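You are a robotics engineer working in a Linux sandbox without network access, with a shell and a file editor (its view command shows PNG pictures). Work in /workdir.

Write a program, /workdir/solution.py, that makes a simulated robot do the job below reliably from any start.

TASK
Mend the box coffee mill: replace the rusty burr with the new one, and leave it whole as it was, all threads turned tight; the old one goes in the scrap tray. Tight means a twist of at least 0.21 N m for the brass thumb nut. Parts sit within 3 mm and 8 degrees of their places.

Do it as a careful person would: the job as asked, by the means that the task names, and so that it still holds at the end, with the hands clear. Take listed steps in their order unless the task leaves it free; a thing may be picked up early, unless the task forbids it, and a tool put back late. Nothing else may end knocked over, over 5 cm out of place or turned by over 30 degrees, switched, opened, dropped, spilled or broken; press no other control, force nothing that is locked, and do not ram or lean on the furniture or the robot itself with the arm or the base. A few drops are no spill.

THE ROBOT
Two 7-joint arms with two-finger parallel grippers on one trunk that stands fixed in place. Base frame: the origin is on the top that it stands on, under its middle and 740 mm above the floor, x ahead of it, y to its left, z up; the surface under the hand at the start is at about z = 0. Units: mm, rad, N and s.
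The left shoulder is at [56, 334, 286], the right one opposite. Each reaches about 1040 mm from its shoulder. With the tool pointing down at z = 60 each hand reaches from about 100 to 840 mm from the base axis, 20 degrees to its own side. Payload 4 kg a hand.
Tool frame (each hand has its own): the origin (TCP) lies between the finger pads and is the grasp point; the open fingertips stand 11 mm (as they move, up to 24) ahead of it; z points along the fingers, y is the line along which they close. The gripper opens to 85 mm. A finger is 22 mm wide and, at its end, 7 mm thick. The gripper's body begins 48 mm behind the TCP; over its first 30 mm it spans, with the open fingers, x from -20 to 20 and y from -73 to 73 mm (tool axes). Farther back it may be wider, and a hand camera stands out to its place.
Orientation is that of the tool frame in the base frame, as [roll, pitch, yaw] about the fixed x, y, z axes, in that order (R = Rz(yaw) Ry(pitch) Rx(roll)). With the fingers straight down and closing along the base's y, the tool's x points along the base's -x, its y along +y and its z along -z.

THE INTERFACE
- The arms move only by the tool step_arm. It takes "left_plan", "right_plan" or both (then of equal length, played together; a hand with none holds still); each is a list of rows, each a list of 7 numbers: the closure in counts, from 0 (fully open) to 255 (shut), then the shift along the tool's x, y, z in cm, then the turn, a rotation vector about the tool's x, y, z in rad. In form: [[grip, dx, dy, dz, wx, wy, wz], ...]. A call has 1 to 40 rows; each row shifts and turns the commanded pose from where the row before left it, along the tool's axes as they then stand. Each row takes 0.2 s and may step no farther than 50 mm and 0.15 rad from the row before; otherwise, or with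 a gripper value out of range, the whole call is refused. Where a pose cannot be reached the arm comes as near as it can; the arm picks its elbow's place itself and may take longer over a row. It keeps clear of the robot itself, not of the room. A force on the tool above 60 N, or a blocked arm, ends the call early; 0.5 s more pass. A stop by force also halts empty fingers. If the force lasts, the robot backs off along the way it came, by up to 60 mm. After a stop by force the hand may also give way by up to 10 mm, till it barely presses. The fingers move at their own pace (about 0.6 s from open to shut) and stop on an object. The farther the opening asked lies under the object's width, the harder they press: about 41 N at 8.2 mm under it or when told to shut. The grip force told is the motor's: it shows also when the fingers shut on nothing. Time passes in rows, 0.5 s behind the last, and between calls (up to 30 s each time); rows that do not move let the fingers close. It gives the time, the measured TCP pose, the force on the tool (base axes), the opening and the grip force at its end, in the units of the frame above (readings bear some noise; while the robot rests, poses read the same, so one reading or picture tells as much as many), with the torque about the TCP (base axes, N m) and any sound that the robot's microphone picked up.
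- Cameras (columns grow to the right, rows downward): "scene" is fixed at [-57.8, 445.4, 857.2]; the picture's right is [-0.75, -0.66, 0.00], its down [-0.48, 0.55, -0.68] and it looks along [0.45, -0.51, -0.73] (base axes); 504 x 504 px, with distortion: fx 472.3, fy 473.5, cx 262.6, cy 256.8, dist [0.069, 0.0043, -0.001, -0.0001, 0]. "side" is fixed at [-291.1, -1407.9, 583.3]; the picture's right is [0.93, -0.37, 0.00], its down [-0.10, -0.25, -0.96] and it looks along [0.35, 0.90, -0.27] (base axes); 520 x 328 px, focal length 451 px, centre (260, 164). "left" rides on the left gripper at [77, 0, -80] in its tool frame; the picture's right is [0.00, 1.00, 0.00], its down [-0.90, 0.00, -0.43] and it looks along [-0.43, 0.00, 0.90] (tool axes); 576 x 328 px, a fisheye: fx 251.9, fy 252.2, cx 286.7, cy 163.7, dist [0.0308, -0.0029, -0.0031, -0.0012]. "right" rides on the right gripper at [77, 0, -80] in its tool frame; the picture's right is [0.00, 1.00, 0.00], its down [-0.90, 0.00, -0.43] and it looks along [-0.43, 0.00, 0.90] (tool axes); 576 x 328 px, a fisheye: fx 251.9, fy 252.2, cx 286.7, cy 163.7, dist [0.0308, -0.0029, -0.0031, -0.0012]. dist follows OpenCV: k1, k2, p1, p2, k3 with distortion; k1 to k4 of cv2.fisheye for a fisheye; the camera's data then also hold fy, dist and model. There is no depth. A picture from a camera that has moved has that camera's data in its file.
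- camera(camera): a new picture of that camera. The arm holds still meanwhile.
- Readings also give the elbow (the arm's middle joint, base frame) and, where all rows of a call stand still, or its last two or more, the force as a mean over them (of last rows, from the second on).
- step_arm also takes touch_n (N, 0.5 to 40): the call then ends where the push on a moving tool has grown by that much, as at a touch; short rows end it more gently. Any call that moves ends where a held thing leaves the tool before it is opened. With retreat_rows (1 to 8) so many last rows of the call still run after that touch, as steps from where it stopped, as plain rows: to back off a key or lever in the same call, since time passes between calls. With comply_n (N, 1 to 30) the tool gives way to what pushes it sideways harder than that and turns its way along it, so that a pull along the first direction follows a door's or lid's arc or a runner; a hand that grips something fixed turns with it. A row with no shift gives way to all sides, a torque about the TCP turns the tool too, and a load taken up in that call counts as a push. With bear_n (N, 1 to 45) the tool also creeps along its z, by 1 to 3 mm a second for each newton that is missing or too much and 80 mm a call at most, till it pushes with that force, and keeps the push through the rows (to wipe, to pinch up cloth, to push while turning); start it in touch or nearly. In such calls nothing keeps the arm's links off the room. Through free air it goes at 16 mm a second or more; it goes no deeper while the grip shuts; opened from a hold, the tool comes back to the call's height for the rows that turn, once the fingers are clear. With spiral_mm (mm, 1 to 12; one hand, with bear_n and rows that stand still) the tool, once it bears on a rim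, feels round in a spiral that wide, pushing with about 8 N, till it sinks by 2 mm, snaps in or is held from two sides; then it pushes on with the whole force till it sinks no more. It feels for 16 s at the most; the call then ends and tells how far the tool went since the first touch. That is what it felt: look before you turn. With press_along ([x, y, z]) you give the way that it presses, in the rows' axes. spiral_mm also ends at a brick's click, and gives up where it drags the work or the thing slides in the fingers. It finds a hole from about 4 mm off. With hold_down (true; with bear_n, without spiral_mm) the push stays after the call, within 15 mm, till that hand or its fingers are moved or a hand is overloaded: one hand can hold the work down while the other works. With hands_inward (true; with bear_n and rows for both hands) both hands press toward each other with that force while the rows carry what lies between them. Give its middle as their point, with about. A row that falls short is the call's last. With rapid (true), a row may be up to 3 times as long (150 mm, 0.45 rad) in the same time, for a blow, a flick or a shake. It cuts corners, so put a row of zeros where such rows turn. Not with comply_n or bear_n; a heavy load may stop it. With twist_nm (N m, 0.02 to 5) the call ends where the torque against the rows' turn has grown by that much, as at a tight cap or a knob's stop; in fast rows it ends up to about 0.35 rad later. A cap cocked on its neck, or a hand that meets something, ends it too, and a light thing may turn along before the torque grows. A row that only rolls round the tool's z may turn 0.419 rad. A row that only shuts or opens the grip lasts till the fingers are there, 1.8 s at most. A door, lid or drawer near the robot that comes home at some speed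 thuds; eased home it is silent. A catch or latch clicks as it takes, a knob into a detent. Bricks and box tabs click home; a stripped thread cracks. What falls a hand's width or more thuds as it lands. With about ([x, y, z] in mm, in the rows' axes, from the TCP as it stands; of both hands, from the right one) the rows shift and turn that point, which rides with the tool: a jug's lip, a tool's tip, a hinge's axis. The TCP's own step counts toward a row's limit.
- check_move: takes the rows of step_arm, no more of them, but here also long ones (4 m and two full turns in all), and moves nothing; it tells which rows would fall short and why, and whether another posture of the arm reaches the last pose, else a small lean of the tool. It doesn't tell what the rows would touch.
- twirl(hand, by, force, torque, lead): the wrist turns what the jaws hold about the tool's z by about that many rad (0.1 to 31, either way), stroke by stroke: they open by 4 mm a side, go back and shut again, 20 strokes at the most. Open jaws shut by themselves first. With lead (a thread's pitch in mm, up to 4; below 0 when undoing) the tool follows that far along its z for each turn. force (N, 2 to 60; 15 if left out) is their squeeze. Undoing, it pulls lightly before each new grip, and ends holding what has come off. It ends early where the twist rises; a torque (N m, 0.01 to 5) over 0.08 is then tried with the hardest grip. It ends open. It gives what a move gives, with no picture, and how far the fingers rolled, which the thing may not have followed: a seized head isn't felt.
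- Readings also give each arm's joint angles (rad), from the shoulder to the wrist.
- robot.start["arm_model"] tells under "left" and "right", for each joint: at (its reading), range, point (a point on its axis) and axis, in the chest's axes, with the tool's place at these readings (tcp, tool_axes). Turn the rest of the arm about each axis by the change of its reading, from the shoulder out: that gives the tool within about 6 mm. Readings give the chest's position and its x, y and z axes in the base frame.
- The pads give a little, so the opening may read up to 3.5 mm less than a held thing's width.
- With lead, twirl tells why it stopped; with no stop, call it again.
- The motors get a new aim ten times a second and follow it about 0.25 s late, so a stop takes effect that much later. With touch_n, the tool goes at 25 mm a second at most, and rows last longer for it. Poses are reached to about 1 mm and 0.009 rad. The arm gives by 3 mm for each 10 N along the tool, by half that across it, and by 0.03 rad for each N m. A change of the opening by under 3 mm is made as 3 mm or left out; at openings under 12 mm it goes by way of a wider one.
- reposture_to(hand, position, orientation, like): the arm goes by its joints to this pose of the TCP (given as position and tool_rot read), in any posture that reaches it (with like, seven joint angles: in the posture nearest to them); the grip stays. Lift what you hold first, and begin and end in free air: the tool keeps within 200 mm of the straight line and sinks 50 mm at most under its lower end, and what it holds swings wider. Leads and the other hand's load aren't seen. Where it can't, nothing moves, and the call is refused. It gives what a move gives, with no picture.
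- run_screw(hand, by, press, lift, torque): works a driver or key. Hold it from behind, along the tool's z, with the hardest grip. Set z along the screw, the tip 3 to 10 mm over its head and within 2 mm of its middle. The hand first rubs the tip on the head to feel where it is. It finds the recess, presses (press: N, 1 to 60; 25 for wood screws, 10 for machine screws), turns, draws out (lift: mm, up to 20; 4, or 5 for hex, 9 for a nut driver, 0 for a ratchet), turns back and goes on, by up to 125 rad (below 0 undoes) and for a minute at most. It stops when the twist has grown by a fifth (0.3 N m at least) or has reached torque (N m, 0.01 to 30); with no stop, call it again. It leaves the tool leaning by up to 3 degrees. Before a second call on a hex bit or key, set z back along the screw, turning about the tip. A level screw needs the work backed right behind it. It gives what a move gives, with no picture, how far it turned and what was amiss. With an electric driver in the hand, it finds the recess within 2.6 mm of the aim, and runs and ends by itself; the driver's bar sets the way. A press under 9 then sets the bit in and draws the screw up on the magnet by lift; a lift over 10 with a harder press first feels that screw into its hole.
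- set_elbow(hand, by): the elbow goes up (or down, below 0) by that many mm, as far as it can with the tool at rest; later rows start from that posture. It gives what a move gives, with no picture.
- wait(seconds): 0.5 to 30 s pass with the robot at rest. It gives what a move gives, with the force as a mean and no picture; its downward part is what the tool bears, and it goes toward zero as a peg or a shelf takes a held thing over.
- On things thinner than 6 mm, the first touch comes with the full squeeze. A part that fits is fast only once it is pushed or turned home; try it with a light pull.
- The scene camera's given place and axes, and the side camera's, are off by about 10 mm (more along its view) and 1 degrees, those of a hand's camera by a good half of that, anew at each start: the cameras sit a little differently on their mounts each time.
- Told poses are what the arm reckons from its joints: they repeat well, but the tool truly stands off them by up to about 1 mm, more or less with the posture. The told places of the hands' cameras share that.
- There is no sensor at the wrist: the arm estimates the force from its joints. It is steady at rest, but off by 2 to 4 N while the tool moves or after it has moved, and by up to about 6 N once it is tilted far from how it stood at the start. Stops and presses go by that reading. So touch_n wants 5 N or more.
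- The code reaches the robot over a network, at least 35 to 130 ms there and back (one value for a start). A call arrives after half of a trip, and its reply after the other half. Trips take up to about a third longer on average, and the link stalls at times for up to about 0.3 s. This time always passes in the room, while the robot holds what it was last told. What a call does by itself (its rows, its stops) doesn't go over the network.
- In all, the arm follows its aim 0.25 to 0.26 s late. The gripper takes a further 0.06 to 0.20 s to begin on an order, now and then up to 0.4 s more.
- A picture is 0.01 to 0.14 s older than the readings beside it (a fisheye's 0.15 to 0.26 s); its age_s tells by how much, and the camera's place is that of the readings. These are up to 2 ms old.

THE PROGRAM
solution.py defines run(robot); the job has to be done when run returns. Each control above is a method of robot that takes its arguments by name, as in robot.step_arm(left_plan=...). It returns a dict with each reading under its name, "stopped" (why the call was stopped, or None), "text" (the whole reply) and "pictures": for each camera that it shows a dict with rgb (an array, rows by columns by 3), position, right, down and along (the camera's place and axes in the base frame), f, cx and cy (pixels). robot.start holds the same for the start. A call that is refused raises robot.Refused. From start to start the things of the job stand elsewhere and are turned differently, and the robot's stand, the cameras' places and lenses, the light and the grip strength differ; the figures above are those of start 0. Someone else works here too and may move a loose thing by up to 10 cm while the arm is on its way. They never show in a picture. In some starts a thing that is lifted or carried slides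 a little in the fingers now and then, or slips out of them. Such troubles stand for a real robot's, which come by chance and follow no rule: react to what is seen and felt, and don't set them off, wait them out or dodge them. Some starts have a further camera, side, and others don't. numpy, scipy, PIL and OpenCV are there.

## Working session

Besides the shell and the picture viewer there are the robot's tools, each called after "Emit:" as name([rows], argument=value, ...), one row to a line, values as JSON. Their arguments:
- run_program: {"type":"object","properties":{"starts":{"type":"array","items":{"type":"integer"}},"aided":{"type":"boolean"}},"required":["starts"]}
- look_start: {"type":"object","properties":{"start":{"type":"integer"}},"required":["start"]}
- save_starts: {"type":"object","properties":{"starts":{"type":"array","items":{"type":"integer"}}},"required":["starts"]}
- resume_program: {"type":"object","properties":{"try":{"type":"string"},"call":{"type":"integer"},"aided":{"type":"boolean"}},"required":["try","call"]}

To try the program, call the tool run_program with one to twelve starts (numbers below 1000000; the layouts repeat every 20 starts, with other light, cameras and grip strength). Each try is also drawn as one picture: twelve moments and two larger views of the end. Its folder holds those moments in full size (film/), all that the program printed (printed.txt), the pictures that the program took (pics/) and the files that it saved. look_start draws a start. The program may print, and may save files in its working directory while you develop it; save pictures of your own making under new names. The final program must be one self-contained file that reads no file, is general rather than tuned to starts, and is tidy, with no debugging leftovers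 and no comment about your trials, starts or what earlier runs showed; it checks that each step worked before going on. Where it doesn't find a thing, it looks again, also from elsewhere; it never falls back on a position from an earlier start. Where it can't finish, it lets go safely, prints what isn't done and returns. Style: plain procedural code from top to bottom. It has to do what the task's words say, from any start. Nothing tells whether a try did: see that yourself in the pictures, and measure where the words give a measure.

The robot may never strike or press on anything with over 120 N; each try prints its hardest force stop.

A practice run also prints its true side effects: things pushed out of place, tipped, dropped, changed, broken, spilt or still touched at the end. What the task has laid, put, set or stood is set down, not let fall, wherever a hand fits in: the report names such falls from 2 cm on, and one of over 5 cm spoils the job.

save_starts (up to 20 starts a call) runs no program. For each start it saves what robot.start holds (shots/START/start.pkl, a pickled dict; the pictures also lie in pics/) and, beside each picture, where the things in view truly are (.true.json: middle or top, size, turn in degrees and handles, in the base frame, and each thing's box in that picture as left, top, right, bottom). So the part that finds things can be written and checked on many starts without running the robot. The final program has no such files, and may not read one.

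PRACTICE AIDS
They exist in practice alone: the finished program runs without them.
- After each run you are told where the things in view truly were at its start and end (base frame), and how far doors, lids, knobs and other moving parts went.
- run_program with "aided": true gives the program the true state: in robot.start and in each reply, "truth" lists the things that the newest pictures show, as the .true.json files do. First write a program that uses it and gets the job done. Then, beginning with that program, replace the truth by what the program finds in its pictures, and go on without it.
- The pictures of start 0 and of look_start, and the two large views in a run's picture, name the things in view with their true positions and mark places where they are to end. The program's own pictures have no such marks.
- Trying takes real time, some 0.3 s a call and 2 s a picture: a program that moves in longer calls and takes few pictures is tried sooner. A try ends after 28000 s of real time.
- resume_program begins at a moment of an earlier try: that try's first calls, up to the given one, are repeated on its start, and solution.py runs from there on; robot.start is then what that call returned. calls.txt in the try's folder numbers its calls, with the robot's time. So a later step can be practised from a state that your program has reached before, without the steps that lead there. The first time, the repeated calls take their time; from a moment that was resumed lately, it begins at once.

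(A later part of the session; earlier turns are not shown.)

```bash
cd /workdir && cat src/p5_job.py src/tail.py src/drops.py
```

```text
# ---------------------------------------------------------------- taking and putting parts

OVER_BOARD = 58.0  # a foot at this height clears whatever lies on the board
OVER_SHAFT = SHAFT_TOP + 16


def foot_offset(name):
    """Where a part's foot is in the tool frame when it is held as meant."""
    part = PARTS[name]
    return tool_axes(0, part['lean']).T @ [-part['back'], 0, -part['up']]


def wide(width):
    return min(width + 16, 85)


def easy_yaw(name):
    """The yaw at which the wrist has most room to take a part."""
    return -60 if PARTS[name]['lean'] else -90


def take_hold(name):
    (position, axes), pose = tool_pose(), S['at'].pop(name)
    S.update(held=name, held_width=S['read']['right_width'], grasp=(axes.T @ (pose[0] - position), axes.T @ pose[1]))
    if name in S['stack']:
        S['stack'].remove(name)


def seize(name, width):
    """Shut the fingers on a part. Tells whether they stopped at its width."""
    if abs(set_opening(width - 9) - width) > 3:
        set_opening(wide(width))
        return False
    take_hold(name)
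    return True


def let_go():
    S['at'][S['held']], S['held'] = held_pose(), None
    set_opening(min(S['held_width'] + 9, 85))


def check_grasp(view):
    """Measure how the held part sits in the fingers. Tells whether it is upright and where it was gripped."""
    shape, (position, axes), before = SHAPES[S['held']], tool_pose(), held_pose()
    sideways = axes[:, 1]
    freedom = np.array([[*0.7 * sideways, 0, 0, 0], [*1.5 * np.cross(sideways, UP), 0, 0, 0], [0, 0, 0, 0, 0, 3],
                        [0, 0, 1.5, 0, 0, 0], [0, 0, 0, *2 * sideways]])
    fits = [refine([view], shape, (before[0] - drop * UP, before[1]), freedom[:count], reaches=(5, 4, 3, 2, 1.5))
            for drop, count in ((0, 4), (0, 5), (4, 5), (8, 5))]
    scores = [likeness(view, shape, fit) - doubt for fit, doubt in zip(fits, (0, 0.07, 0.09, 0.11))]
    if max(scores) < 0.3:
        return False
    pose = fits[np.argmax(scores)]
    S['grasp'] = axes.T @ (pose[0] - position), axes.T @ pose[1]
    return tilt_of(pose) < 6 and apart(pose[0], before[0]) < 6


def carry(point, yaw, lean):
    travel(*tool_at(point, yaw, lean, S['grasp'][0]))


def lower(point, force):
    """Bring the held part's foot down to a point till it touches. Gives how far above the point it stopped."""
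    for _ in range(3):
        before = held_pose()[0][2]
        straight(tool_at(point - 7 * UP, S['yaw'], S['lean'], S['grasp'][0])[0], 5, touch_n=force)
        height = held_pose()[0][2]
        if height < point[2] + 2 or height > before - 1:
            break
    return height - point[2]


def free_spot(wanted, lean, avoid):
    """A place on the board and a yaw of the hand with room for the held part, as near as may be."""
    name, near, hand = S['held'], held_pose()[0], hand_points(wide(S['held_width']))
    outline = placed(S['grasp'], all_edges(SHAPES[name], spacing=8)[0])
    points = np.array([[x, y, BOARD_TOP] for x in np.arange(120, 700, 15) for y in np.arange(-400, 380, 15)])
    points = points[on_board(points, 30 + PARTS[name]['width'] / 2)]
    points = sorted(points, key=lambda point: apart(point, near) + 0.3 * point[1])
    for margin in (29, 18, 6):
        for point in points:
            if room(point[None] + 10 * UP) < min(margin + 10, 29) or any(apart(point, other) < 50 for other in avoid):
                continue
            for yaw in hand_yaws(point, wanted, 30)[:12 if lean > 50 or margin < 29 else 2]:
                axes = tool_axes(yaw, lean)
                position = at_height(point - axes @ S['grasp'][0], BOARD_TOP - (outline @ axes.T)[:, 2].min())
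                part = placed((position, axes), outline)
                if (all(reachable(position + rise * UP, yaw, lean) for rise in (0, 170)) and on_board(part, 25).all()
                        and room(part) > margin and room(placed((position, axes), hand)) > margin / 2):
                    return position, yaw
    raise Stuck(f'there is no room to put the {name} down')


def put_down(wanted, lean):
    """Set the held part on a free spot of the board with the tool at about this yaw and this lean, and lift the hand off."""
    avoid = []
    for _ in range(4):
        position, yaw = free_spot(wanted, lean, avoid)
        foot = held_pose((position, tool_axes(yaw, lean)))[0]
        travel(position + (OVER_BOARD - BOARD_TOP) * UP, yaw, lean)
        if lower(foot, 6) < 10:
            let_go()
            straight(S['aim'][0] + (OVER_BOARD - BOARD_TOP) * UP, 30)
            return
        avoid.append(foot)
        straight(position + (OVER_BOARD - BOARD_TOP) * UP, 15)
    raise Stuck(f"something is in the way wherever the {S['held']} is put down")


def tip_up(name):
    """Take a part that lies on its side or head across its axis, and set it down a quarter turn nearer to upright."""
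    foot, axes = S['at'][name]
    on_side = tilt_of(S['at'][name]) < 135
    grip, width = ([63.7, 0, 22], 20) if name == 'crank' else ([0, 0, 16 if on_side else 8], PARTS[name]['width'])
    point, offset = foot + axes @ grip, (fingertip(width) - 6.5) * UP
    if not on_side:
        yaws = hand_yaws(point, -90)
    else:
        yaws = hand_yaws(point, wrap(heading(axes[:, 2]) + 270) - 90, 180)
    yaws.sort(key=lambda yaw: on_side and name != 'sleeve' and tool_axes(yaw, 0)[:, 0] @ axes[:, 2] < 0)
    yaw = best_yaw(point, yaws, -10, offset, wide(width), name)
    S['opening'] = wide(width)
    travel(*tool_at(at_height(point, OVER_BOARD + 10), yaw, -10, offset))
    straight(tool_at(point, yaw, -10, offset)[0], 5, touch_n=8)
    if not seize(name, width):
        straight(S['aim'][0] + 50 * UP, 30)
        return
    straight(S['aim'][0] + 50 * UP, 15)
    if on_side and name != 'sleeve' and tool_pose()[1][:, 0] @ axes[:, 2] < 0:
        put_down(S['yaw'] + (120 if S['yaw'] < -110 else -120), -10)
    else:
        put_down(S['yaw'], 70)


def approach(name):
    """Hover over a part, ready to take it, and look. Tells whether it stands upright just below the hand."""
    part, offset, foot = PARTS[name], foot_offset(name), S['at'][name][0]
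    if tilt_of(S['at'][name]) > 30:
        view = look_down_on(foot, 190)
    else:
        if name == 'crank':
            spin = heading(S['at']['mill'][1][:, 0]) + S['headings'][name] - heading(S['at'][name][1][:, 0])
            yaws = sorted(hand_yaws(foot, heading(S['at'][name][1][:, 0]), 180), key=lambda yaw: abs(wrap(yaw + spin + 110)))
        else:
            yaws = hand_yaws(foot, easy_yaw(name))
        yaw = best_yaw(foot, yaws, part['lean'], offset, wide(part['width']), name)
        height = OVER_BOARD if name not in S['stack'] else max(OVER_SHAFT - 10, foot[2] + 30)
        S['opening'] = wide(part['width'])
        travel(*tool_at(at_height(foot, height), yaw, part['lean'], offset))
        view = look()
    before = S['at'][name]
    if name in S['stack']:
        if not check_mill(view):
            return False
        if not find_on_shaft(view, name, before[1]):
            hunt(name)
            return False
    else:
        score, pose = recognise(view, name, before, 25)
        if score < SEEN:
            hunt(name)
            return False
        S['at'][name] = pose
        if tilt_of(pose) > 30:
            tip_up(name)
            return False
    swing = abs(wrap(heading(S['at'][name][1][:, 0]) - heading(before[1][:, 0]))) if name == 'crank' else 0
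    return tilt_of(before) < 30 and apart(S['at'][name][0], foot) < 8 and swing < 10


def pick_up(name):
    """Take a part from the shaft or the board and lift it clear."""
    part = PARTS[name]
    for _ in range(12):
        if not approach(name):
            continue
        foot, hover, on_shaft = S['at'][name][0], S['aim'][0], name in S['stack']
        foot = foot if on_shaft else at_height(foot, floor_under(foot))
        yaw = S['yaw'] + (wrap(heading(S['at'][name][1][:, 0]) - S['yaw'], 180) if name == 'crank' else 0)
        position = tool_at(foot, yaw, part['lean'], foot_offset(name))[0]
        move((at_height(position, hover[2]), yaw, part['lean'], 20))
        for _ in range(3):
            if straight(position, 5, touch_n=10) or tool_pose()[0][2] < position[2] + 2:
                break
        if tool_pose()[0][2] < position[2] + 3 and seize(name, part['width']):
            if on_shaft:
                draw_off()
            else:
                straight(at_height(S['aim'][0], hover[2]), 12)
            return
        straight(at_height(S['aim'][0], hover[2]), 20)
    raise Stuck(f'the {name} could not be taken')


def draw_off():
    """Slide the held part up the shaft, stopping if it binds, so that the mill isn't dragged along."""
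    for _ in range(5):
        if straight(S['aim'][0] + (OVER_SHAFT - held_pose(S['aim'])[0][2]) * UP, 5, touch_n=12):
            return
    raise Stuck(f"the {S['held']} binds on the shaft")


def set_aside(name, wanted=None):
    put_down(S['yaw'] if wanted is None else wanted, PARTS[name]['lean'])
    score, pose = recognise(look(), name, S['at'][name], 12)
    if score > SEEN:
        S['at'][name] = pose
    else:
        hunt(name)
    return name not in S['stack']


def scrap(name):
    """Set the held part down in the middle of the tray."""
    lean = PARTS[name]['lean']
    for _ in range(4):
        middle = at_height(S['at']['tray'][0], TRAY_FLOOR)
        yaw = best_yaw(middle, hand_yaws(middle, easy_yaw(name)), lean, S['grasp'][0], S['held_width'] + 9)
        carry(at_height(middle, OVER_BOARD), yaw, lean)
        score, pose = search(look(), SHAPES['tray'], S['at']['tray'], 15, (0,), in_hand())
        if score < 0.3:
            seek(spot_tray, 'tray')
            continue
        S['at']['tray'] = at_height(pose[0], BOARD_TOP), pose[1]
        if apart(pose[0], middle) < 6 and lower(middle, 6) < 10:
            let_go()
            straight(S['aim'][0] + (OVER_BOARD - BOARD_TOP) * UP, 30)
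            score, pose = recognise(look(), name, S['at'][name], 15)
            return score > 0.3 and in_tray(pose[0], 10)
    raise Stuck(f'the {name} could not be set down in the tray')


def line_up(name, yaw):
    """Bring the held part up to the shaft and look at both. Tells whether the part sits well in the fingers."""
    lean = PARTS[name]['lean']
    aside = -60 * tool_axes(yaw, 0)[:, 0] if lean else 0  # from straight above, the part would hide the mill
    for _ in range(4):
        carry(at_height(S['at']['mill'][0] + aside, OVER_SHAFT), yaw, lean)
        view = look()
        if not check_grasp(view):
            return False
        if check_mill(view):
            return True
    raise Stuck('the mill does not stay in its place')


def spin_needed(name):
    """How far the hand has to turn to give the crank or the hopper the heading that it had on the mill."""
    if name not in S['headings']:
        return 0.0
    return wrap(heading(S['at']['mill'][1][:, 0]) + S['headings'][name] - heading(held_pose()[1][:, 0]))


def slide_on(name):
    """Lower the held part over the shaft onto its seat, let go and check how it sits."""
    lean, seat = PARTS[name]['lean'], at_height(S['at']['mill'][0], PARTS[name]['seat'])
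    if name in S['headings']:
        wanted = wrap(S['yaw'] + spin_needed(name) + 110) - 110
        yaws = hand_yaws(seat, wanted, 120 if name == 'hopper' else 360)
    else:
        yaws = hand_yaws(seat, easy_yaw(name))
    if not yaws:
        set_aside(name, 10)
        return False
    if not check_grasp(look()) or not line_up(name, best_yaw(seat, yaws, lean, S['grasp'][0], wide(S['held_width']))):
        set_aside(name)
        return False
    seat = at_height(S['at']['mill'][0], PARTS[name]['seat'])
    yaw = S['yaw'] + np.clip(wrap(spin_needed(name), 120), -15, 15)
    move(*[(*tool_at(at_height(seat, z), yaw, lean, S['grasp'][0]), 12) for z in (OVER_SHAFT, SHAFT_TOP + 8)])
    for force in (8, 10, 14):
        short = lower(seat, force)
        if short < 5:
            break
        if short + seat[2] > SHAFT_TOP - 8:
            send([STILL] * 2, bear_n=8, spiral_mm=5, press_along=list(map(float, S['aim'][1].T @ -UP)))
            seat = at_height(held_pose()[0], seat[2])
    else:
        draw_off()
        set_aside(name)
        return False
    if name == 'ring':  # it has play round the burr
        straight(S['aim'][0] + at_height(seat - held_pose()[0], 0), 5, touch_n=10)
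    let_go()
    S['stack'].append(name)
    straight(S['aim'][0] + (OVER_SHAFT + 2 - seat[2]) * UP, 30)
    view = look()
    return check_mill(view) and check_on_shaft(view, name, S['at'][name][1]) and apart(S['at'][name][0], S['at']['mill'][0]) < 2.2


def bring(name, put):
    """Take a part and put it somewhere, again if it slips out or doesn't end up right."""
    for _ in range(8):
        try:
            if S['held'] != name:
                pick_up(name)
            if put(name):
                return
        except Slipped:
            print(f'The {name} slipped out of the fingers.')
            straight(at_height(S['aim'][0], 215 if apart(S['aim'][0], S['at']['mill'][0]) < 120 else S['aim'][0][2] + 30), 20)
            hunt(name)
    raise Stuck(f'the {name} could not be brought to its place')


# ---------------------------------------------------------------- the thumb nut

PITCH = 1.2
STROKE = 5.6  # rad
TIGHT = 0.31  # N m; well over the 0.21 asked for, as the readings scatter


def at_nut(height, yaw):
    return tool_at(at_height(S['at']['mill'][0], height), yaw, 0, foot_offset('nut'))


def grip_nut():
    if abs(set_opening(PARTS['nut']['width'] - 9) - PARTS['nut']['width']) > 3:
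        raise Stuck('the nut is not between the fingers')


def new_grip(height, yaw):
    """Ease off, open, roll back to the start of a stroke and grip the nut again at this height."""
    move((*at_nut(height, S['yaw']), 10), touch_n=30)
    set_opening(PARTS['nut']['width'] + 10)
    roll(np.radians(S['yaw'] - yaw))
    trim_aim()
    move((*at_nut(height, yaw), 10))
    grip_nut()


def bear(depth):
    """Aim deeper by so many mm, or higher below 0. Gives how far the hand rose."""
    before = tool_pose()[0][2]
    send([[0, 0, depth / 10, 0, 0, 0]])
    return tool_pose()[0][2] - before


def unscrew_nut():
    """Turn the nut off stroke by stroke under a light pull, and end holding it."""
    S['first_yaw'] = heading(S['at']['mill'][0] - SHOULDER) - 50 - np.degrees(STROKE)
    S['opening'], height = wide(PARTS['nut']['width']), PARTS['nut']['seat']
    for _ in range(4):
        travel(*at_nut(OVER_SHAFT + 4, S['first_yaw']))
        if check_mill(look()):
            break
    move((*at_nut(height, S['first_yaw']), 5), touch_n=10)
    grip_nut()
    for stroke in range(14):
        before = tool_pose()[0][2]
        bear(-3.5)
        roll(-STROKE)
        height += PITCH * STROKE / (2 * np.pi)
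        if tool_pose()[0][2] > before + 2.4 and bear(-3) > 1.5:
            S['strokes'], S['seats']['nut'] = stroke, height
            S['at']['nut'] = tool_pose()[0] - PARTS['nut']['up'] * UP, np.eye(3)
            take_hold('nut')
            return
        new_grip(height, S['first_yaw'])
    raise Stuck('the nut does not come off')


def start_nut(name):
    """Set the held nut on the shaft and turn it by a stroke. Tells whether its thread has taken."""
    last_yaw = S['first_yaw'] + np.degrees(STROKE)
    if not check_grasp(look()) or not line_up(name, -90):
        set_aside(name)
        return False
    roll(np.radians(S['yaw'] - last_yaw))
    middle = S['at']['mill'][0]
    move((*tool_at(at_height(middle, SHAFT_TOP + 5), last_yaw, 0, S['grasp'][0]), 10))
    if lower(at_height(middle, S['seats'][name]), 6) > 3:
        send([STILL] * 2, bear_n=8, spiral_mm=4)
    bear(2.2)
    roll(STROKE, twist_nm=0.7)
    if bear(S['aim'][0][2] - tool_pose()[0][2] - 3.5) > 1.5:
        draw_off()
        roll(np.radians(S['yaw'] + 90))
        return False
    S['at'][name], S['held'] = held_pose(), None
    S['stack'].append(name)
    return True


def resting_twist():
    twists = []
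    for _ in range(6):
        send([STILL])
        twists.append(S['read']['right_torque'][2])
    print(twists)
    return np.mean(twists)


def tighten_nut():
    """Run the nut down as many strokes as it surely took, then go on in small steps till the twist is enough."""
    last_yaw, twists = S['first_yaw'] + np.degrees(STROKE), [0.0] * 5
    for stroke in range(1, S['strokes'] + 4):
        height = max(S['seats']['nut'] - stroke * PITCH * STROKE / (2 * np.pi), PARTS['nut']['seat'])
        new_grip(height, last_yaw)
        if stroke < S['strokes'] and roll(STROKE, twist_nm=0.5):
            continue
        bear(4)  # bearing down keeps the mill from turning along
        while S['yaw'] > S['first_yaw'] + 15:
            roll(0.2 if max(twists[-2:]) < 0.13 else 0.08)
            twists.append(S['read']['right_torque'][2])
            if min(twists[-2:]) > TIGHT or np.mean(twists[-5:]) > TIGHT - 0.04:
                held = resting_twist()
                set_opening(wide(PARTS['nut']['width']))
                print(f'The nut takes a twist of {held - resting_twist():.2f} N m.')
                S['seats']['nut'] = PARTS['nut']['seat']
                straight(at_height(S['aim'][0], 225), 20)
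                return
    raise Stuck('the nut does not get tight')


# ---------------------------------------------------------------- the job

def final_check():
    """Look the mill and the tray over, and name what is not as it should be."""
    travel(at_height(S['at']['mill'][0], 225), -90, 0)
    view = look()
    check_mill(view)
    amiss = [name for name in ('nut', 'crank', 'hopper') if not check_on_shaft(view, name, S['at'][name][1])]
    view = look_down_on(S['at']['tray'][0], 260, -90)
    if not spot_tray(view):
        seek(spot_tray, 'tray')
        view = look_down_on(S['at']['tray'][0], 260, -90)
    score, pose = recognise(view, 'old burr', S['at']['tray'], 35)
    if score < 0.3 or not in_tray(pose[0]):
        amiss.append('old burr')
    if amiss:
        raise Stuck('not seen in place at the end: ' + ', '.join(amiss))


def withdraw():
    """Put down whatever is still held, open the hand and lift it clear."""
    try:
        if S['held']:
            put_down(S['yaw'], S['lean'])
    except (Stuck, Slipped, S['robot'].Refused):
        if S['held']:
            straight(S['aim'][0] - 200 * UP, 5, touch_n=6)
    S['held'] = None
    set_opening(wide(S['read']['right_width']))
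    straight(at_height(S['aim'][0], max(S['aim'][0][2], 260)), 25)


def run(robot):
    S.update(robot=robot, read=robot.start, mount=np.zeros(6), at={}, held=None, opening=85, fixes=0, headings={},
             seats={name: part['seat'] for name, part in PARTS.items()},
             stack=['old burr', 'ring', 'hopper', 'sleeve', 'crank', 'nut'], middle=np.array([310.0, -20, 0]), far_edge=440)
    S['aim'] = tool_pose()
    S.update(yaw=wrap(heading(S['aim'][1][:, 1]) - 90), lean=0.0)
    step = 'finding the things'
    try:
        park_left_arm()
        survey()
        step = 'taking the mill apart'
        unscrew_nut()
        for name in ('nut', 'crank', 'sleeve', 'hopper', 'ring'):
            bring(name, set_aside)
        step = 'scrapping the old burr'
        bring('old burr', scrap)
        step = 'putting the mill together with the new burr'
        for name in ('new burr', 'ring', 'hopper', 'sleeve', 'crank'):
            bring(name, slide_on)
        step = 'tightening the nut'
        bring('nut', start_nut)
        tighten_nut()
        step = 'the last look'
        final_check()
        print('The mill is mended and the old burr lies in the scrap tray.')
    except (Stuck, Slipped, robot.Refused) as trouble:
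        print(f'Not done, from {step} on: {trouble}')
    withdraw()


# ================= DEBUG TAIL =================
import pickle, time, traceback, functools
np.set_printoptions(precision=1, suppress=True, linewidth=200)
TRUE={'mill':'box mill body','tray':'scrap tray','old burr':'rusty burr','new burr':'new burr','ring':'grinding ring','hopper':'brass hopper','sleeve':'spacer sleeve','crank':'crank handle','nut':'brass thumb nut'}
LOG=[]; TEXT=[]; T={}; STACK=[]; T0=time.time()
def note(*a, loud=False):
    line='[%.0f|%d] '%(S['read']['clock'],len(LOG)-1)+' '.join(str(np.round(x,2)) if isinstance(x,(float,np.floating)) else str(x) for x in a); TEXT.append(line)
    if loud: print(line[:170])
def true_foot(n):
    t=T.get(TRUE[n])
    if t is None: return None
    c=np.array(t['centre'],float); c[2]-=t['size'][2]/2
    if n=='crank': c-=14*turn('z',t['yaw'])[:,0]
    return c
def err(n,pose):
    t=T.get(TRUE[n])
    if t is None or pose is None: return '' if pose is None else '%s tilt %.0f h %.0f'%(pose[0],tilt_of(pose),heading(pose[1][:,0]))
    return 'err %s tilt %.0f/%.0f h %.0f/%.0f'%(pose[0]-true_foot(n),tilt_of(pose),t['tilt'],heading(pose[1][:,0]),t['yaw'])
def look():
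    r=S['robot'].camera(camera='right'); pic=r['pictures']['right']
    now={t['name']:t for t in r.get('truth') or []}; T.update(now)
    LOG.append(dict(tag='/'.join(STACK[-2:]),cam='right',pic=pic,pose=tool_pose(),width=S['read']['right_width'],truth=now,clock=S['read']['clock'],
        state=pickle.loads(pickle.dumps({k:v for k,v in S.items() if k not in('robot','read')}))))
    return make_view(pic,tool_pose(),S['read']['right_width'])
def traced(name,after=None,loud=False):
    f=globals()[name]
    @functools.wraps(f)
    def g(*a,**k):
        label=name+' '+' '.join(x for x in a if isinstance(x,str)); STACK.append(label) if after is None else None
        if after is None: note('>',label,loud=loud)
        try: r=f(*a,**k)
        finally:
            if after is None: STACK.pop()
        if after: note(label,*after(r,*a))
        elif r is not None: note('<',label,r)
        return r
    globals()[name]=g
for n in ('survey','unscrew_nut','approach','pick_up','set_aside','scrap','slide_on','line_up','start_nut','tighten_nut','final_check'): traced(n)
for n in ('hunt','tip_up','seek','untwist'): traced(n,loud=True)
traced('recognise',lambda r,v,n,*a:(r[0],err(n,r[1])))
traced('check_mill',lambda r,v:(r,likeness(v,stack_shape(),S['at']['mill'],in_hand()),err('mill',S['at']['mill'])))
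traced('check_on_shaft',lambda r,v,n,*a:(r,likeness(v,SHAPES[n],S['at'][n],things(n)) if n in S['at'] else '',err(n,S['at'].get(n))))
traced('check_grasp',lambda r,v:(r,likeness(v,SHAPES[S['held']],held_pose()),'off',tool_pose()[1]@(S['grasp'][0]-foot_offset(S['held'])),err(S['held'],held_pose())))
traced('calibrate',lambda r,v:(r,S['mount'][:3],np.degrees(S['mount'][3:])*10,err('mill',S['at']['mill'])))
traced('spot_tray',lambda r,v:(r,err('tray',S['at'].get('tray'))))
traced('strangers',lambda r,v:(np.array(r)[:6,:2].round().tolist() if r else [],))
traced('lower',lambda r,p,f:(r,S['read']['right_contact_force'],'xy',(held_pose()[0]-p)[:2]))
traced('seize',lambda r,n,w:(r,S['read']['right_width'],S['read']['right_finger_force'],S['read']['right_contact_force'],'yaw',round(S['yaw'])))
traced('bear',lambda r,d:(d,r,S['read']['right_contact_force']))
traced('roll',lambda r,a:(a,r,'z',tool_pose()[0][2]-31,S['read']['right_contact_force'],S['read']['right_torque'],S['read']['right_joint angles'][6]))
traced('free_spot',lambda r,*a:(r[0],r[1]))
traced('travel',lambda r,p,y,l:(p,round(y),round(l),'J',np.array(S['read']['right_joint angles'])))
_send=send
def send(rows,**k):
    try: return _send(rows,**k)
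    finally:
        r=S['read']; notes=[l for l in r['text'].split('\n') if not l.startswith(('left','right_','chest','clock','right joints')) and 'changed by as much' not in l]
        if notes: note('NOTE',notes,r['right_position'],r['right_width'],r['right_contact_force'],loud='torque grew' not in str(notes) and sum('NOTE' in t for t in TEXT)<6)
_run=run
def run(robot):
    T.update({t['name']:t for t in robot.start.get('truth') or []})
    try: _run(robot)
    except Exception: traceback.print_exc(); TEXT.append(traceback.format_exc())
    finally:
        note('end real %.0f'%(time.time()-T0),loud=True)
        pickle.dump(LOG,open('log.pkl','wb')); open('trace.txt','w').write('\n'.join(TEXT)+'\n')

# ======== practice harness: drop parts near the mill and photograph them
def experiment(robot):
    S.update(robot=robot, read=robot.start, mount=np.zeros(6), at={}, held=None, opening=85, fixes=0, headings={},
             seats={name: part['seat'] for name, part in PARTS.items()},
             stack=['old burr', 'ring', 'hopper', 'sleeve', 'crank', 'nut'], middle=np.array([310.0, -20, 0]), far_edge=440)
    S['aim'] = tool_pose()
    S.update(yaw=wrap(heading(S['aim'][1][:, 1]) - 90), lean=0.0)
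    rng=np.random.default_rng(int(abs(sum(robot.start['left_position']))*10))
    park_left_arm(); survey()
    untwist(); note('untwisted',S['aim'][0],S['yaw'],np.array(S['read']['right_joint angles']))
    unscrew_nut()
    for name in ('nut','crank','sleeve','hopper','ring','old burr'):
        try:
            if S['held']!=name: pick_up(name)
            else: draw_off()
            r=rng.uniform(4,55); a=np.radians(rng.uniform(-170,-10))
            straight(S['aim'][0]+[r*np.cos(a),r*np.sin(a),0],20)
            S['at'][name],S['held']=held_pose(),None
            set_opening(85)
        except Slipped: r=-1
        last=S['at'].pop(name); S['last']=last; S['opening']=85
        straight(at_height(S['aim'][0],225),20)
        STACK.append('drop '+name)
        for yaw in (-20,-130,-240):
            travel(at_height(S['at']['mill'][0],220),yaw,0); look()
        STACK.pop()
        t=T[TRUE[name]]; c=np.array(t['centre'])-at_height(S['at']['mill'][0],0)
        print(name,'r=%.0f'%r,c.round(),'tilt',t['tilt'],'seen' if TRUE[name] in LOG[-1]['truth'] else 'unseen')
        if np.hypot(*c[:2])<60 and c[2]>100 and name!='nut' or (name in('hopper','ring') and np.hypot(*c[:2])<70): break
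_run=experiment
```

```bash
cd /workdir && ls runs | tail -30 && for s in 0 1 2 6 8 9 10 11 13 18; do echo == $s; grep -E "untwisted|roll|calibrate" runs/019_start$s/trace.txt | head -7 | cut -c1-170; grep -E "travel" runs/019_start$s/trace.txt | sed -n 6,9p | cut -c1-170; done
```

```text
013_start0
014_start0
015_start1
015_start7
016_start2
016_start3
016_start4
016_start5
016_start6
016_start7
017_start1
017_start2
018_start1
018_start10
018_start3
018_start4
018_start5
018_start7
018_start8
018_start9
019_start0
019_start1
019_start10
019_start11
019_start13
019_start18
019_start2
019_start6
019_start8
019_start9
== 0
[18|4] calibrate  True [ 4.5 -3.  -1.1] [ 0.  -0.1  1.4] err [0.6 0.4 0. ] tilt 0/0 h 0/-90
[33|5] untwisted [310.2 -19.6 360. ] -90.22 [ 0.9  0.2  0.   1.5 -0.   1.5  0.7]
[51|6] roll  -5.6 True z 148.9 [-1.4, -0.7, -6.3] [-0.06, 0.23, -0.08] 1.58
[58|6] roll  5.6 True z 149.0 [0.6, -0.5, 0.5] [0.09, 0.19, -0.09] -2.54
[66|6] roll  -5.6 True z 150.2 [-0.1, -2.4, -7.8] [-0.03, 0.48, -0.1] 1.64
[74|6] roll  5.6 True z 150.2 [1.1, 0.9, 1.1] [-0.13, 0.29, -0.03] -2.55
[82|6] roll  -5.6 True z 151.8 [-3.1, -2.4, -8.2] [-0.31, 0.08, 0.01] 1.64
[24|4] travel  [274. -20. 315.] -180 25 J [ 1.7  0.1  0.4  1.9  0.4  1.1 -1.5]
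[41|5] travel  [315.6 130.4 211. ] -310 0 J [ 1.5  0.7  0.7  1.4 -0.4  1.3 -3. ]
[154|6] travel  [315.8 130.3 220. ] -20 0 J [ 0.5  0.9 -1.2  1.3  0.8  1.5  1.1]
[158|7] travel  [315.8 130.3 220. ] -130 0 J [ 0.7  0.7 -0.7  1.3  0.5  1.3 -0.5]
== 1
[18|4] calibrate  True [-2.2 -2.9  2.8] [-0.9  6.9  3. ] err [ 0.2 -1.2  0. ] tilt 0/0 h 90/-90
[29|4] untwisted [310.  -20.7 360.4] -90.27 [ 0.9  0.2  0.   1.5 -0.   1.5  0.7]
[46|5] roll  -5.6 True z 149.6 [-3.5, 3.8, -8.2] [-0.14, 0.06, 0.02] 1.66
[54|5] roll  5.6 True z 148.7 [-1.3, 0.3, 0.0] [-0.05, -0.15, -0.1] -2.58
[62|5] roll  -5.6 True z 150.2 [-6.0, 2.1, -5.6] [-0.19, -0.19, 0.02] 1.66
[70|5] roll  5.6 True z 150.2 [0.1, 1.0, -0.5] [-0.33, 0.12, 0.02] -2.59
[79|5] roll  -5.6 True z 152.1 [-6.1, 3.9, -8.1] [-0.23, -0.29, 0.01] 1.7
[37|4] travel  [265.2 178.8 211. ] -303 0 J [ 1.6  0.7  0.8  1.3 -0.5  1.3 -3. ]
[149|5] travel  [265.7 179.  220. ] -20 0 J [ 0.7  0.9 -1.2  1.2  0.8  1.5  1.1]
[153|6] travel  [265.7 179.  220. ] -130 0 J [ 0.8  0.8 -0.8  1.2  0.5  1.4 -0.7]
[157|7] travel  [265.7 179.  220. ] -240 0 J [ 1.   0.7 -0.3  1.2  0.2  1.3 -2.4]
== 2
[20|4] calibrate  True [ 0.1 -0.2 -0.9] [3.8 0.6 0.7] err [0.1 1.1 0. ] tilt 0/0 h 90/-90
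[31|4] untwisted [310.  -19.8 359.8] -90.1 [ 0.9  0.2  0.   1.5 -0.   1.5  0.7]
[48|5] roll  -5.6 True z 149.9 [2.8, -2.4, -2.6] [-0.1, -0.18, -0.1] 1.58
[56|5] roll  5.6 True z 149.0 [-1.3, 0.3, 0.7] [0.08, -0.32, -0.02] -2.54
[64|5] roll  -5.6 True z 150.6 [-2.4, -2.8, -7.7] [-0.17, -0.23, 0.08] 1.58
[72|5] roll  5.6 True z 150.4 [0.1, 1.6, 0.6] [-0.3, -0.03, 0.04] -2.58
[80|5] roll  -5.6 True z 151.7 [-0.8, -2.5, -6.1] [-0.32, -0.35, 0.08] 1.62
[38|4] travel  [315.1 131.1 211. ] -310 0 J [ 1.5  0.7  0.7  1.4 -0.4  1.3 -3. ]
[153|5] travel  [314.1 131.  220. ] -20 0 J [ 0.5  0.9 -1.2  1.3  0.8  1.5  1.1]
[158|6] travel  [314.1 131.  220. ] -130 0 J [ 0.7  0.7 -0.7  1.3  0.5  1.3 -0.5]
[162|7] travel  [314.1 131.  220. ] -240 0 J [ 0.9  0.6 -0.3  1.3  0.2  1.2 -2.2]
== 6
[19|4] calibrate  True [ 1.7 -2.1  2.1] [-4.   1.8  1.5] err [0.2 0.1 0. ] tilt 0/0 h 90/-90
[30|4] untwisted [310.3 -20.3 359.4] -90.1 [ 0.9  0.2 -0.   1.5  0.   1.5  0.7]
[48|5] roll  -5.6 True z 149.3 [-1.6, -4.2, -10.5] [0.3, -0.26, 0.11] 1.73
[56|5] roll  5.6 True z 148.8 [-0.9, -2.4, 0.1] [0.37, -0.14, 0.15] -2.6
[64|5] roll  -5.6 True z 150.6 [-5.8, -3.5, -9.4] [0.07, -0.4, 0.03] 1.63
[71|5] roll  5.6 True z 151.3 [0.1, -0.6, -1.2] [0.09, -0.1, -0.05] -2.59
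[80|5] roll  -5.6 True z 151.3 [-2.6, -1.3, -11.1] [0.14, -0.31, 0.08] 1.68
[38|4] travel  [265.2 180.1 211. ] -303 0 J [ 1.6  0.7  0.8  1.3 -0.5  1.3 -3. ]
[152|5] travel  [265.1 180.1 220. ] -20 0 J [ 0.7  0.9 -1.1  1.2  0.8  1.5  1.1]
[156|6] travel  [265.1 180.1 220. ] -130 0 J [ 0.8  0.7 -0.7  1.2  0.5  1.3 -0.6]
[160|7] travel  [265.1 180.1 220. ] -240 0 J [ 1.1  0.7 -0.2  1.2  0.1  1.3 -2.3]
== 8
[19|4] calibrate  True [-3.3 -3.1 -8.9] [-8.4  3.   5.4] err [ 1.1 -0.8  0. ] tilt 0/0 h 90/-90
[30|4] untwisted [310.  -20.4 360.1] -89.99 [ 0.9  0.2 -0.   1.5 -0.   1.5  0.7]
[48|5] roll  -5.6 True z 149.1 [-1.3, 3.1, -8.0] [0.13, 0.31, -0.01] 1.61
[56|5] roll  5.6 True z 149.1 [-1.2, 0.0, -0.4] [0.27, -0.11, 0.12] -2.58
[63|5] roll  -5.6 True z 150.6 [-4.7, 0.8, -5.6] [0.07, -0.05, -0.01] 1.59
[71|5] roll  5.6 True z 151.0 [0.2, -0.1, -0.6] [0.11, 0.0, 0.08] -2.54
[79|5] roll  -5.6 True z 151.8 [-3.7, 0.2, -5.5] [0.02, 0.17, 0.08] 1.59
[38|4] travel  [316.1 129.2 211. ] -310 0 J [ 1.5  0.7  0.7  1.4 -0.4  1.3 -3. ]
[150|5] travel  [316.3 129.  220. ] -20 0 J [ 0.5  0.9 -1.2  1.3  0.8  1.4  1.2]
[155|6] travel  [316.3 129.  220. ] -130 0 J [ 0.7  0.7 -0.7  1.3  0.4  1.3 -0.5]
[159|7] travel  [316.3 129.  220. ] -240 0 J [ 0.9  0.6 -0.2  1.3  0.1  1.2 -2.2]
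== 9
[19|4] calibrate  True [5.4 2.5 2.2] [ 2.5  3.7 -5.1] err [0.2 0.9 0. ] tilt 0/0 h 0/-90
[30|4] untwisted [309.9 -19.7 360.1] -89.93 [ 0.9  0.2  0.   1.5 -0.   1.5  0.7]
[48|5] roll  -5.6 True z 149.1 [-3.3, -1.5, -8.1] [-0.05, -0.11, 0.09] 1.74
[56|5] roll  5.6 True z 148.5 [0.2, -1.1, -2.7] [0.14, 0.05, 0.11] -2.6
[65|5] roll  -5.6 True z 150.4 [-4.6, -5.1, -7.7] [0.17, -0.17, 0.06] 1.64
[73|5] roll  5.6 True z 150.1 [-2.0, -1.5, -2.5] [0.06, -0.3, 0.07] -2.59
[82|5] roll  -5.6 True z 151.1 [-4.6, -5.3, -8.4] [0.0, -0.15, 0.02] 1.66
[38|4] travel  [265.2 180.9 211. ] -303 0 J [ 1.6  0.7  0.8  1.3 -0.5  1.3 -3. ]
[156|5] travel  [265.8 180.7 220. ] -20 0 J [ 0.7  0.9 -1.   1.2  0.7  1.4  1.1]
[161|6] travel  [265.8 180.7 220. ] -130 0 J [ 0.9  0.7 -0.6  1.2  0.4  1.3 -0.6]
[165|7] travel  [265.8 180.7 220. ] -240 0 J [ 1.1  0.6 -0.1  1.2  0.1  1.3 -2.3]
== 10
[18|4] calibrate  True [-6.6  5.9 12.5] [ 1.7  0.5 -0.7] err [-0.2  1.4  0. ] tilt 0/0 h 90/-90
[29|4] untwisted [309.6 -19.8 360. ] -90.1 [ 0.9  0.2 -0.   1.5  0.   1.5  0.7]
[47|5] roll  -5.6 True z 149.7 [0.0, -3.3, -7.2] [-0.14, -0.25, 0.23] 1.54
[54|5] roll  5.6 True z 149.1 [-0.1, -0.8, 0.3] [0.07, 0.0, 0.12] -2.57
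[62|5] roll  -5.6 True z 151.7 [-0.8, -4.8, -4.8] [-0.25, -0.16, 0.09] 1.56
[70|5] roll  5.6 True z 150.4 [0.3, -0.6, -0.4] [0.1, 0.16, 0.11] -2.58
[79|5] roll  -5.6 True z 152.5 [0.1, -5.7, -5.1] [0.03, 0.08, 0.17] 1.6
[37|4] travel  [264.8 131.4 211. ] -305 0 J [ 1.6  0.6  0.7  1.5 -0.4  1.2 -3. ]
[182|5] travel  [265.2 131.6 220. ] -20 0 J [ 0.6  0.9 -1.2  1.4  0.8  1.4  1. ]
[186|6] travel  [265.2 131.6 220. ] -130 0 J [ 0.7  0.7 -0.8  1.4  0.5  1.3 -0.7]
[191|7] travel  [265.2 131.6 220. ] -240 0 J [ 1.   0.6 -0.3  1.4  0.2  1.2 -2.3]
== 11
[41|4] calibrate  True [2.1 4.4 2.4] [-0.6 -5.8  0.3] err [-0.1  1.1  0. ] tilt 0/0 h -0/-90
[52|4] untwisted [310.1 -19.7 359.9] -90.33 [ 0.9  0.2 -0.   1.5  0.   1.5  0.7]
[70|5] roll  -5.6 True z 149.8 [0.4, -3.7, -7.9] [-0.28, 0.0, -0.01] 1.32
[78|5] roll  5.6 True z 148.7 [0.1, -0.6, 1.2] [0.0, 0.2, 0.01] -2.47
[85|5] roll  -5.6 True z 151.1 [-0.4, 1.4, -10.7] [0.09, -0.13, 0.01] 1.36
[92|5] roll  5.6 True z 150.6 [1.3, -0.8, 0.0] [0.06, 0.25, 0.01] -2.48
[101|5] roll  -5.6 True z 152.2 [-2.3, 2.5, -7.6] [-0.19, 0.16, 0.04] 1.38
[60|4] travel  [264.9  31.1 211. ] -310 0 J [ 1.7  0.4  0.9  1.8 -0.4  1.1 -2.9]
[187|5] travel  [264.3  31.2 220. ] -20 0 J [ 0.3  0.9 -1.6  1.7  0.9  1.5  0.8]
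[192|6] travel  [264.3  31.2 220. ] -130 0 J [ 0.3  0.6 -1.2  1.7  0.6  1.2 -0.8]
[196|7] travel  [264.3  31.2 220. ] -240 0 J [ 0.6  0.4 -0.6  1.7  0.3  1.1 -2.4]
== 13
[20|4] calibrate  True [-0.4 -0.5  3.4] [-1.8 -1.2  1.1] err [-0.4 -0.2  0. ] tilt 0/0 h 90/-90
[30|4] untwisted [310.4 -20.3 360.2] -90.22 [ 0.9  0.2 -0.   1.5  0.   1.5  0.7]
[48|5] roll  -5.6 True z 149.3 [-2.5, -1.6, -9.3] [-0.09, 0.03, -0.1] 1.52
[55|5] roll  5.6 True z 149.2 [-0.7, -0.7, -0.4] [0.08, -0.03, -0.04] -2.59
[63|5] roll  -5.6 True z 150.3 [-2.6, -2.4, -9.1] [0.25, 0.02, -0.22] 1.6
[72|5] roll  5.6 True z 149.5 [-1.2, -0.2, -1.4] [0.08, -0.27, -0.13] -2.58
[80|5] roll  -5.6 True z 151.3 [-2.8, -5.1, -11.3] [0.1, 0.09, -0.12] 1.55
[38|4] travel  [264.6 129.8 211. ] -305 0 J [ 1.6  0.6  0.7  1.5 -0.4  1.2 -3. ]
[152|5] travel  [264.7 130.1 220. ] -20 0 J [ 0.6  0.8 -1.2  1.4  0.7  1.4  1.1]
[157|6] travel  [264.7 130.1 220. ] -130 0 J [ 0.7  0.6 -0.7  1.4  0.4  1.2 -0.6]
[161|7] travel  [264.7 130.1 220. ] -240 0 J [ 1.   0.5 -0.2  1.4  0.1  1.2 -2.3]
== 18
[20|4] calibrate  True [-2.5  0.1 -5.6] [-0.5  9.3 -1.2] err [0.4 0.1 0. ] tilt 0/0 h 90/-90
[35|5] untwisted [310.1 -20.  360.3] -89.99 [ 0.9  0.2  0.   1.5 -0.   1.5  0.7]
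[53|6] roll  -5.6 True z 149.3 [-3.0, -0.9, -9.4] [0.01, -0.11, -0.02] 1.6
[61|6] roll  5.6 True z 150.1 [-1.0, -0.8, 0.1] [0.05, -0.04, -0.11] -2.57
[69|6] roll  -5.6 True z 150.2 [-4.0, 0.2, -8.1] [-0.22, -0.15, 0.04] 1.58
[76|6] roll  5.6 True z 150.0 [-1.4, 0.1, -0.1] [0.03, -0.18, 0.17] -2.58
[84|6] roll  -5.6 True z 150.6 [-2.5, 0.4, -8.8] [0.06, -0.07, -0.09] 1.61
[27|4] travel  [274. -20. 315.] -180 25 J [ 2.3  0.1  1.   1.9  0.4  1.1 -1.4]
[43|5] travel  [315.4 130.1 211. ] -310 0 J [ 1.5  0.7  0.7  1.4 -0.4  1.3 -3. ]
[155|6] travel  [315.4 130.1 220. ] -20 0 J [ 0.5  0.8 -1.1  1.3  0.7  1.4  1.2]
[159|7] travel  [315.4 130.1 220. ] -130 0 J [ 0.7  0.7 -0.6  1.3  0.4  1.3 -0.5]
```

```bash
cd /workdir && cat vlib.py dump.py; nproc; free -g
```

```text
import pickle,sys,glob,time
exec(open('/workdir/src/main.py').read())
np.set_printoptions(precision=2,suppress=True,linewidth=200)
from PIL import Image, ImageDraw
TRUE={'mill':'box mill body','tray':'scrap tray','old burr':'rusty burr','new burr':'new burr','ring':'grinding ring','hopper':'brass hopper','sleeve':'spacer sleeve','crank':'crank handle','nut':'brass thumb nut'}
def true_poses(T):
    out={}
    for n,t in TRUE.items():
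        if t not in T or T[t]['tilt']>10: continue
        t=T[t]; c=np.array(t['centre'],float); c[2]-=t['size'][2]/2; R=turn('z',t['yaw'])
        if n=='crank': c-=14*R[:,0]
        if n=='hopper': R=turn('z',t['yaw']-90)
        out[n]=(c,R)
    return out
def view_of(l):
    if 'state' in l: S.update(pickle.loads(pickle.dumps(l['state'])))
    S['read']={'right_position':l['pose'][0],'right_tool_rot':Rotation.from_matrix(l['pose'][1]).as_euler('xyz'),'right_width':l['width']}
    return make_view(l['pic'],l['pose'],l['width'])
def overlay(l,view,poses,scale=3,box=None,mask=False,text=None):
    rgb=l['pic']['rgb'].copy()
    if mask: rgb[view['clear']<0.5]//=2; rgb[view['clear']<0.5,2]+=60
    im=Image.fromarray(rgb); im=im.resize((int(im.width*scale),int(im.height*scale)),Image.BICUBIC); d=ImageDraw.Draw(im)
    for n,p in poses.items():
        pts,_=visible_edges(SHAPES[n],p,eye_of(view),[(SHAPES[k],q) for k,q in poses.items() if k!=n])
        for u,v in (project(view,pts@p[1].T+p[0])+0.5)*scale-0.5: d.rectangle([u-0.5,v-0.5,u+0.6,v+0.6] if scale>2 else [u,v,u,v],fill=(255,0,255))
    if box: im=im.crop([b*scale for b in box])
    if text: ImageDraw.Draw(im).text((2,2),text,fill=(255,255,0))
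    return im
def sheet(ims,cols,out='/tmp/a.png'):
    w=max(i.width for i in ims);h=max(i.height for i in ims)
    W=Image.new('RGB',(w*cols,h*((len(ims)+cols-1)//cols)))
    for k,i in enumerate(ims): W.paste(i,((k%cols)*w,(k//cols)*h))
    W.save(out)
def fresh():
    S.update(mount=np.zeros(6),at={},held=None,headings={},seats={n:p['seat'] for n,p in PARTS.items()},stack=['old burr','ring','hopper','sleeve','crank','nut'],middle=np.array([310.,-20,0]),far_edge=440)
fresh()
import pickle,sys,numpy as np
from PIL import Image, ImageDraw
# dump.py log out cols scale idx...
L=pickle.load(open(sys.argv[1],'rb')); out=sys.argv[2]; cols=int(sys.argv[3]); sc=float(sys.argv[4])
idx=[int(i) for i in sys.argv[5:]] or range(len(L))
ims=[]
for i in idx:
    im=Image.fromarray(L[i]['pic']['rgb']); im=im.resize((int(im.width*sc),int(im.height*sc)),Image.BICUBIC)
    ImageDraw.Draw(im).text((3,3),'%d %s'%(i,L[i]['tag']),fill=(255,0,255)); ims.append(im)
w=max(i.width for i in ims);h=max(i.height for i in ims)
W=Image.new('RGB',(w*cols,h*((len(ims)+cols-1)//cols)))
for k,i in enumerate(ims): W.paste(i,((k%cols)*w,(k//cols)*h))
W.save(out)
2
               total        used        free      shared  buff/cache   available
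Mem:               3           0           3           0           0           3
Swap:              0           0           0
```

```bash
cd /workdir && sed -n 1,200p runs/019_start11/trace.txt | grep -vE "travel" | cut -c1-180 | head -70; ls runs/019_start11 runs/019_start11/film
```

```text
[6|-1] > survey 
[8|-1] NOTE ['right hand out of reach, approached as far as the arm can: row 10 (row 10: joint 6, 7 at its end (1 is at the shoulder); short by 8.0 mm and 0.017 rad)'] [376.5, -109
[10|-1] NOTE ['right hand out of reach, approached as far as the arm can: row 7 (row 7: joint 6, 7 at its end (1 is at the shoulder); short by 21.0 mm and 0.017 rad)'] [351.6, -49.
[10|-1] > untwist 
[11|-1] NOTE ['right hand out of reach, approached as far as the arm can: row 1 (row 1: joint 6, 7 at its end (1 is at the shoulder); short by 10.0 mm and 0.017 rad)'] [352.0, -52.
[41|4] check_on_shaft crank True 0.67 err [-0.1  1.1  0. ] tilt 0/0 h -90/-90
[41|4] calibrate  True [2.1 4.4 2.4] [-0.6 -5.8  0.3] err [-0.1  1.1  0. ] tilt 0/0 h -0/-90
[41|4] spot_tray  True err [0.1 2.1 0. ] tilt 0/0 h 90/92
[41|4] strangers  [[200.0, -158.0]]
[41|4] recognise new burr 0.61 err [0.1 1.9 0. ] tilt 0/0 h 0/-64
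[41|4] > untwist 
[52|4] untwisted [310.1 -19.7 359.9] -90.33 [ 0.9  0.2 -0.   1.5  0.   1.5  0.7]
[52|4] > unscrew_nut 
[60|5] check_mill  True 0.67 err [-0.7  1.2  0. ] tilt 0/0 h 0/-90
[65|5] bear  -3.5 0.0 [4.0, -1.2, -6.1]
[70|5] roll  -5.6 True z 149.8 [0.4, -3.7, -7.9] [-0.28, 0.0, -0.01] 1.32
[78|5] roll  5.6 True z 148.7 [0.1, -0.6, 1.2] [0.0, 0.2, 0.01] -2.47
[80|5] bear  -3.5 0.0 [3.4, 1.1, -8.0]
[85|5] roll  -5.6 True z 151.1 [-0.4, 1.4, -10.7] [0.09, -0.13, 0.01] 1.36
[92|5] roll  5.6 True z 150.6 [1.3, -0.8, 0.0] [0.06, 0.25, 0.01] -2.48
[96|5] bear  -3.5 0.0 [1.0, 2.6, -6.2]
[101|5] roll  -5.6 True z 152.2 [-2.3, 2.5, -7.6] [-0.19, 0.16, 0.04] 1.38
[108|5] roll  5.6 True z 150.7 [0.7, 0.4, -0.1] [-0.02, 0.19, 0.08] -2.47
[112|5] bear  -3.5 0.0 [1.2, 3.4, -7.7]
[116|5] roll  -5.6 True z 153.4 [-2.9, -0.9, -7.5] [-0.01, 0.33, -0.02] 1.26
[124|5] roll  5.6 True z 152.3 [0.5, 1.2, 0.6] [-0.12, 0.2, -0.03] -2.47
[127|5] bear  -3.5 0.0 [0.8, 3.8, -6.8]
[132|5] roll  -5.6 True z 153.6 [-0.6, -1.5, -5.5] [-0.16, 0.08, 0.0] 1.26
[139|5] roll  5.6 True z 153.7 [0.9, -0.6, -1.0] [0.05, 0.2, -0.04] -2.47
[142|5] bear  -3.5 0.1 [1.6, 0.4, -8.0]
[147|5] roll  -5.6 True z 154.9 [3.3, 2.0, -8.5] [0.04, 0.18, 0.08] 1.29
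[154|5] roll  5.6 True z 153.9 [0.3, -0.3, 0.4] [0.0, 0.13, 0.09] -2.46
[158|5] bear  -3.5 0.0 [2.0, 1.7, -11.1]
[163|5] roll  -5.6 True z 159.4 [-1.2, 0.1, 2.6] [0.03, 0.22, 0.04] 1.31
[164|5] bear  -3 1.4 [0.0, 0.1, -0.9]
[171|5] roll  5.6 True z 155.2 [0.7, -0.6, -0.6] [0.08, 0.15, 0.0] -2.48
[174|5] bear  -3.5 3.0 [0.7, -1.0, -1.2]
[178|5] roll  -5.6 True z 159.1 [0.7, -1.4, -1.4] [0.25, 0.18, 0.12] 1.27
[179|5] bear  -3 2.5 [0.3, -1.5, -1.7]
[196|8] > pick_up crank
[196|8] > approach crank
[202|9] > seek mill
[205|10] check_mill  False 0.64 err [-1.  1.  0.] tilt 0/0 h 14/-76
[205|10] < approach crank False
[205|10] > approach crank
[209|11] check_mill  True 0.68 err [-0.4  0.7  0. ] tilt 0/0 h 14/-76
[209|11] check_on_shaft crank True 0.71 err [0.  1.1 0. ] tilt 0/2 h -76/-76
[209|11] < approach crank True
[215|11] seize crank True 22.1 37.7 [0.0, -0.4, 0.7] yaw -76
[234|14] > pick_up sleeve
[234|14] > approach sleeve
[239|15] check_mill  True 0.76 err [-1.   0.2  0. ] tilt 0/0 h 14/-76
[239|15] check_on_shaft sleeve True 0.83 err [-1.   0.2  0. ] tilt 0/0 h 14/-76
[239|15] < approach sleeve True
[248|15] > approach sleeve
[250|16] check_mill  True 0.76 err [-0.6  0.5  0. ] tilt 0/0 h 14/-76
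[250|16] check_on_shaft sleeve True 0.81 err [-0.6  0.5  0. ] tilt 0/0 h 14/-77
[250|16] < approach sleeve True
[258|16] > approach sleeve
[260|17] check_mill  True 0.76 err [-0.5  0.4  0. ] tilt 0/0 h 14/-76
[260|17] check_on_shaft sleeve True 0.77 err [-0.5  0.4  0. ] tilt 0/0 h 14/-78
[260|17] < approach sleeve True
[269|17] > approach sleeve
[270|18] check_mill  True 0.76 err [-0.6  0.6  0. ] tilt 0/0 h 14/-76
[270|18] check_on_shaft sleeve True 0.77 err [-0.6  0.6  0. ] tilt 0/0 h 14/-79
[270|18] < approach sleeve True
[279|18] > approach sleeve
[280|19] check_mill  True 0.76 err [-0.6  0.3  0. ] tilt 0/0 h 14/-76
[280|19] check_on_shaft sleeve True 0.81 err [-0.6  0.3  0. ] tilt 0/0 h 14/-80
[280|19] < approach sleeve True
runs/019_start11:
calls.txt
film
film.png
log.pkl
pics
printed.txt
solution.py
trace.txt

runs/019_start11/film:
00_0s.png
01_23s.png
02_52s.png
03_78s.png
04_101s.png
05_124s.png
06_155s.png
07_182s.png
08_214s.png
09_258s.png
10_323s.png
11_361s.png
```

```bash
cd /workdir && python -c "
from PIL import Image
import glob
fs=sorted(glob.glob('runs/019_start11/film/*.png'))
ims=[Image.open(f) for f in fs[2:10]]
print(ims[0].size)
w,h=ims[0].size
W=Image.new('RGB',(w*4,h*2))
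for k,i in enumerate(ims): W.paste(i,((k%4)*w,(k//4)*h))
W.save('/tmp/a.png')"
```

```text
(640, 400)
```

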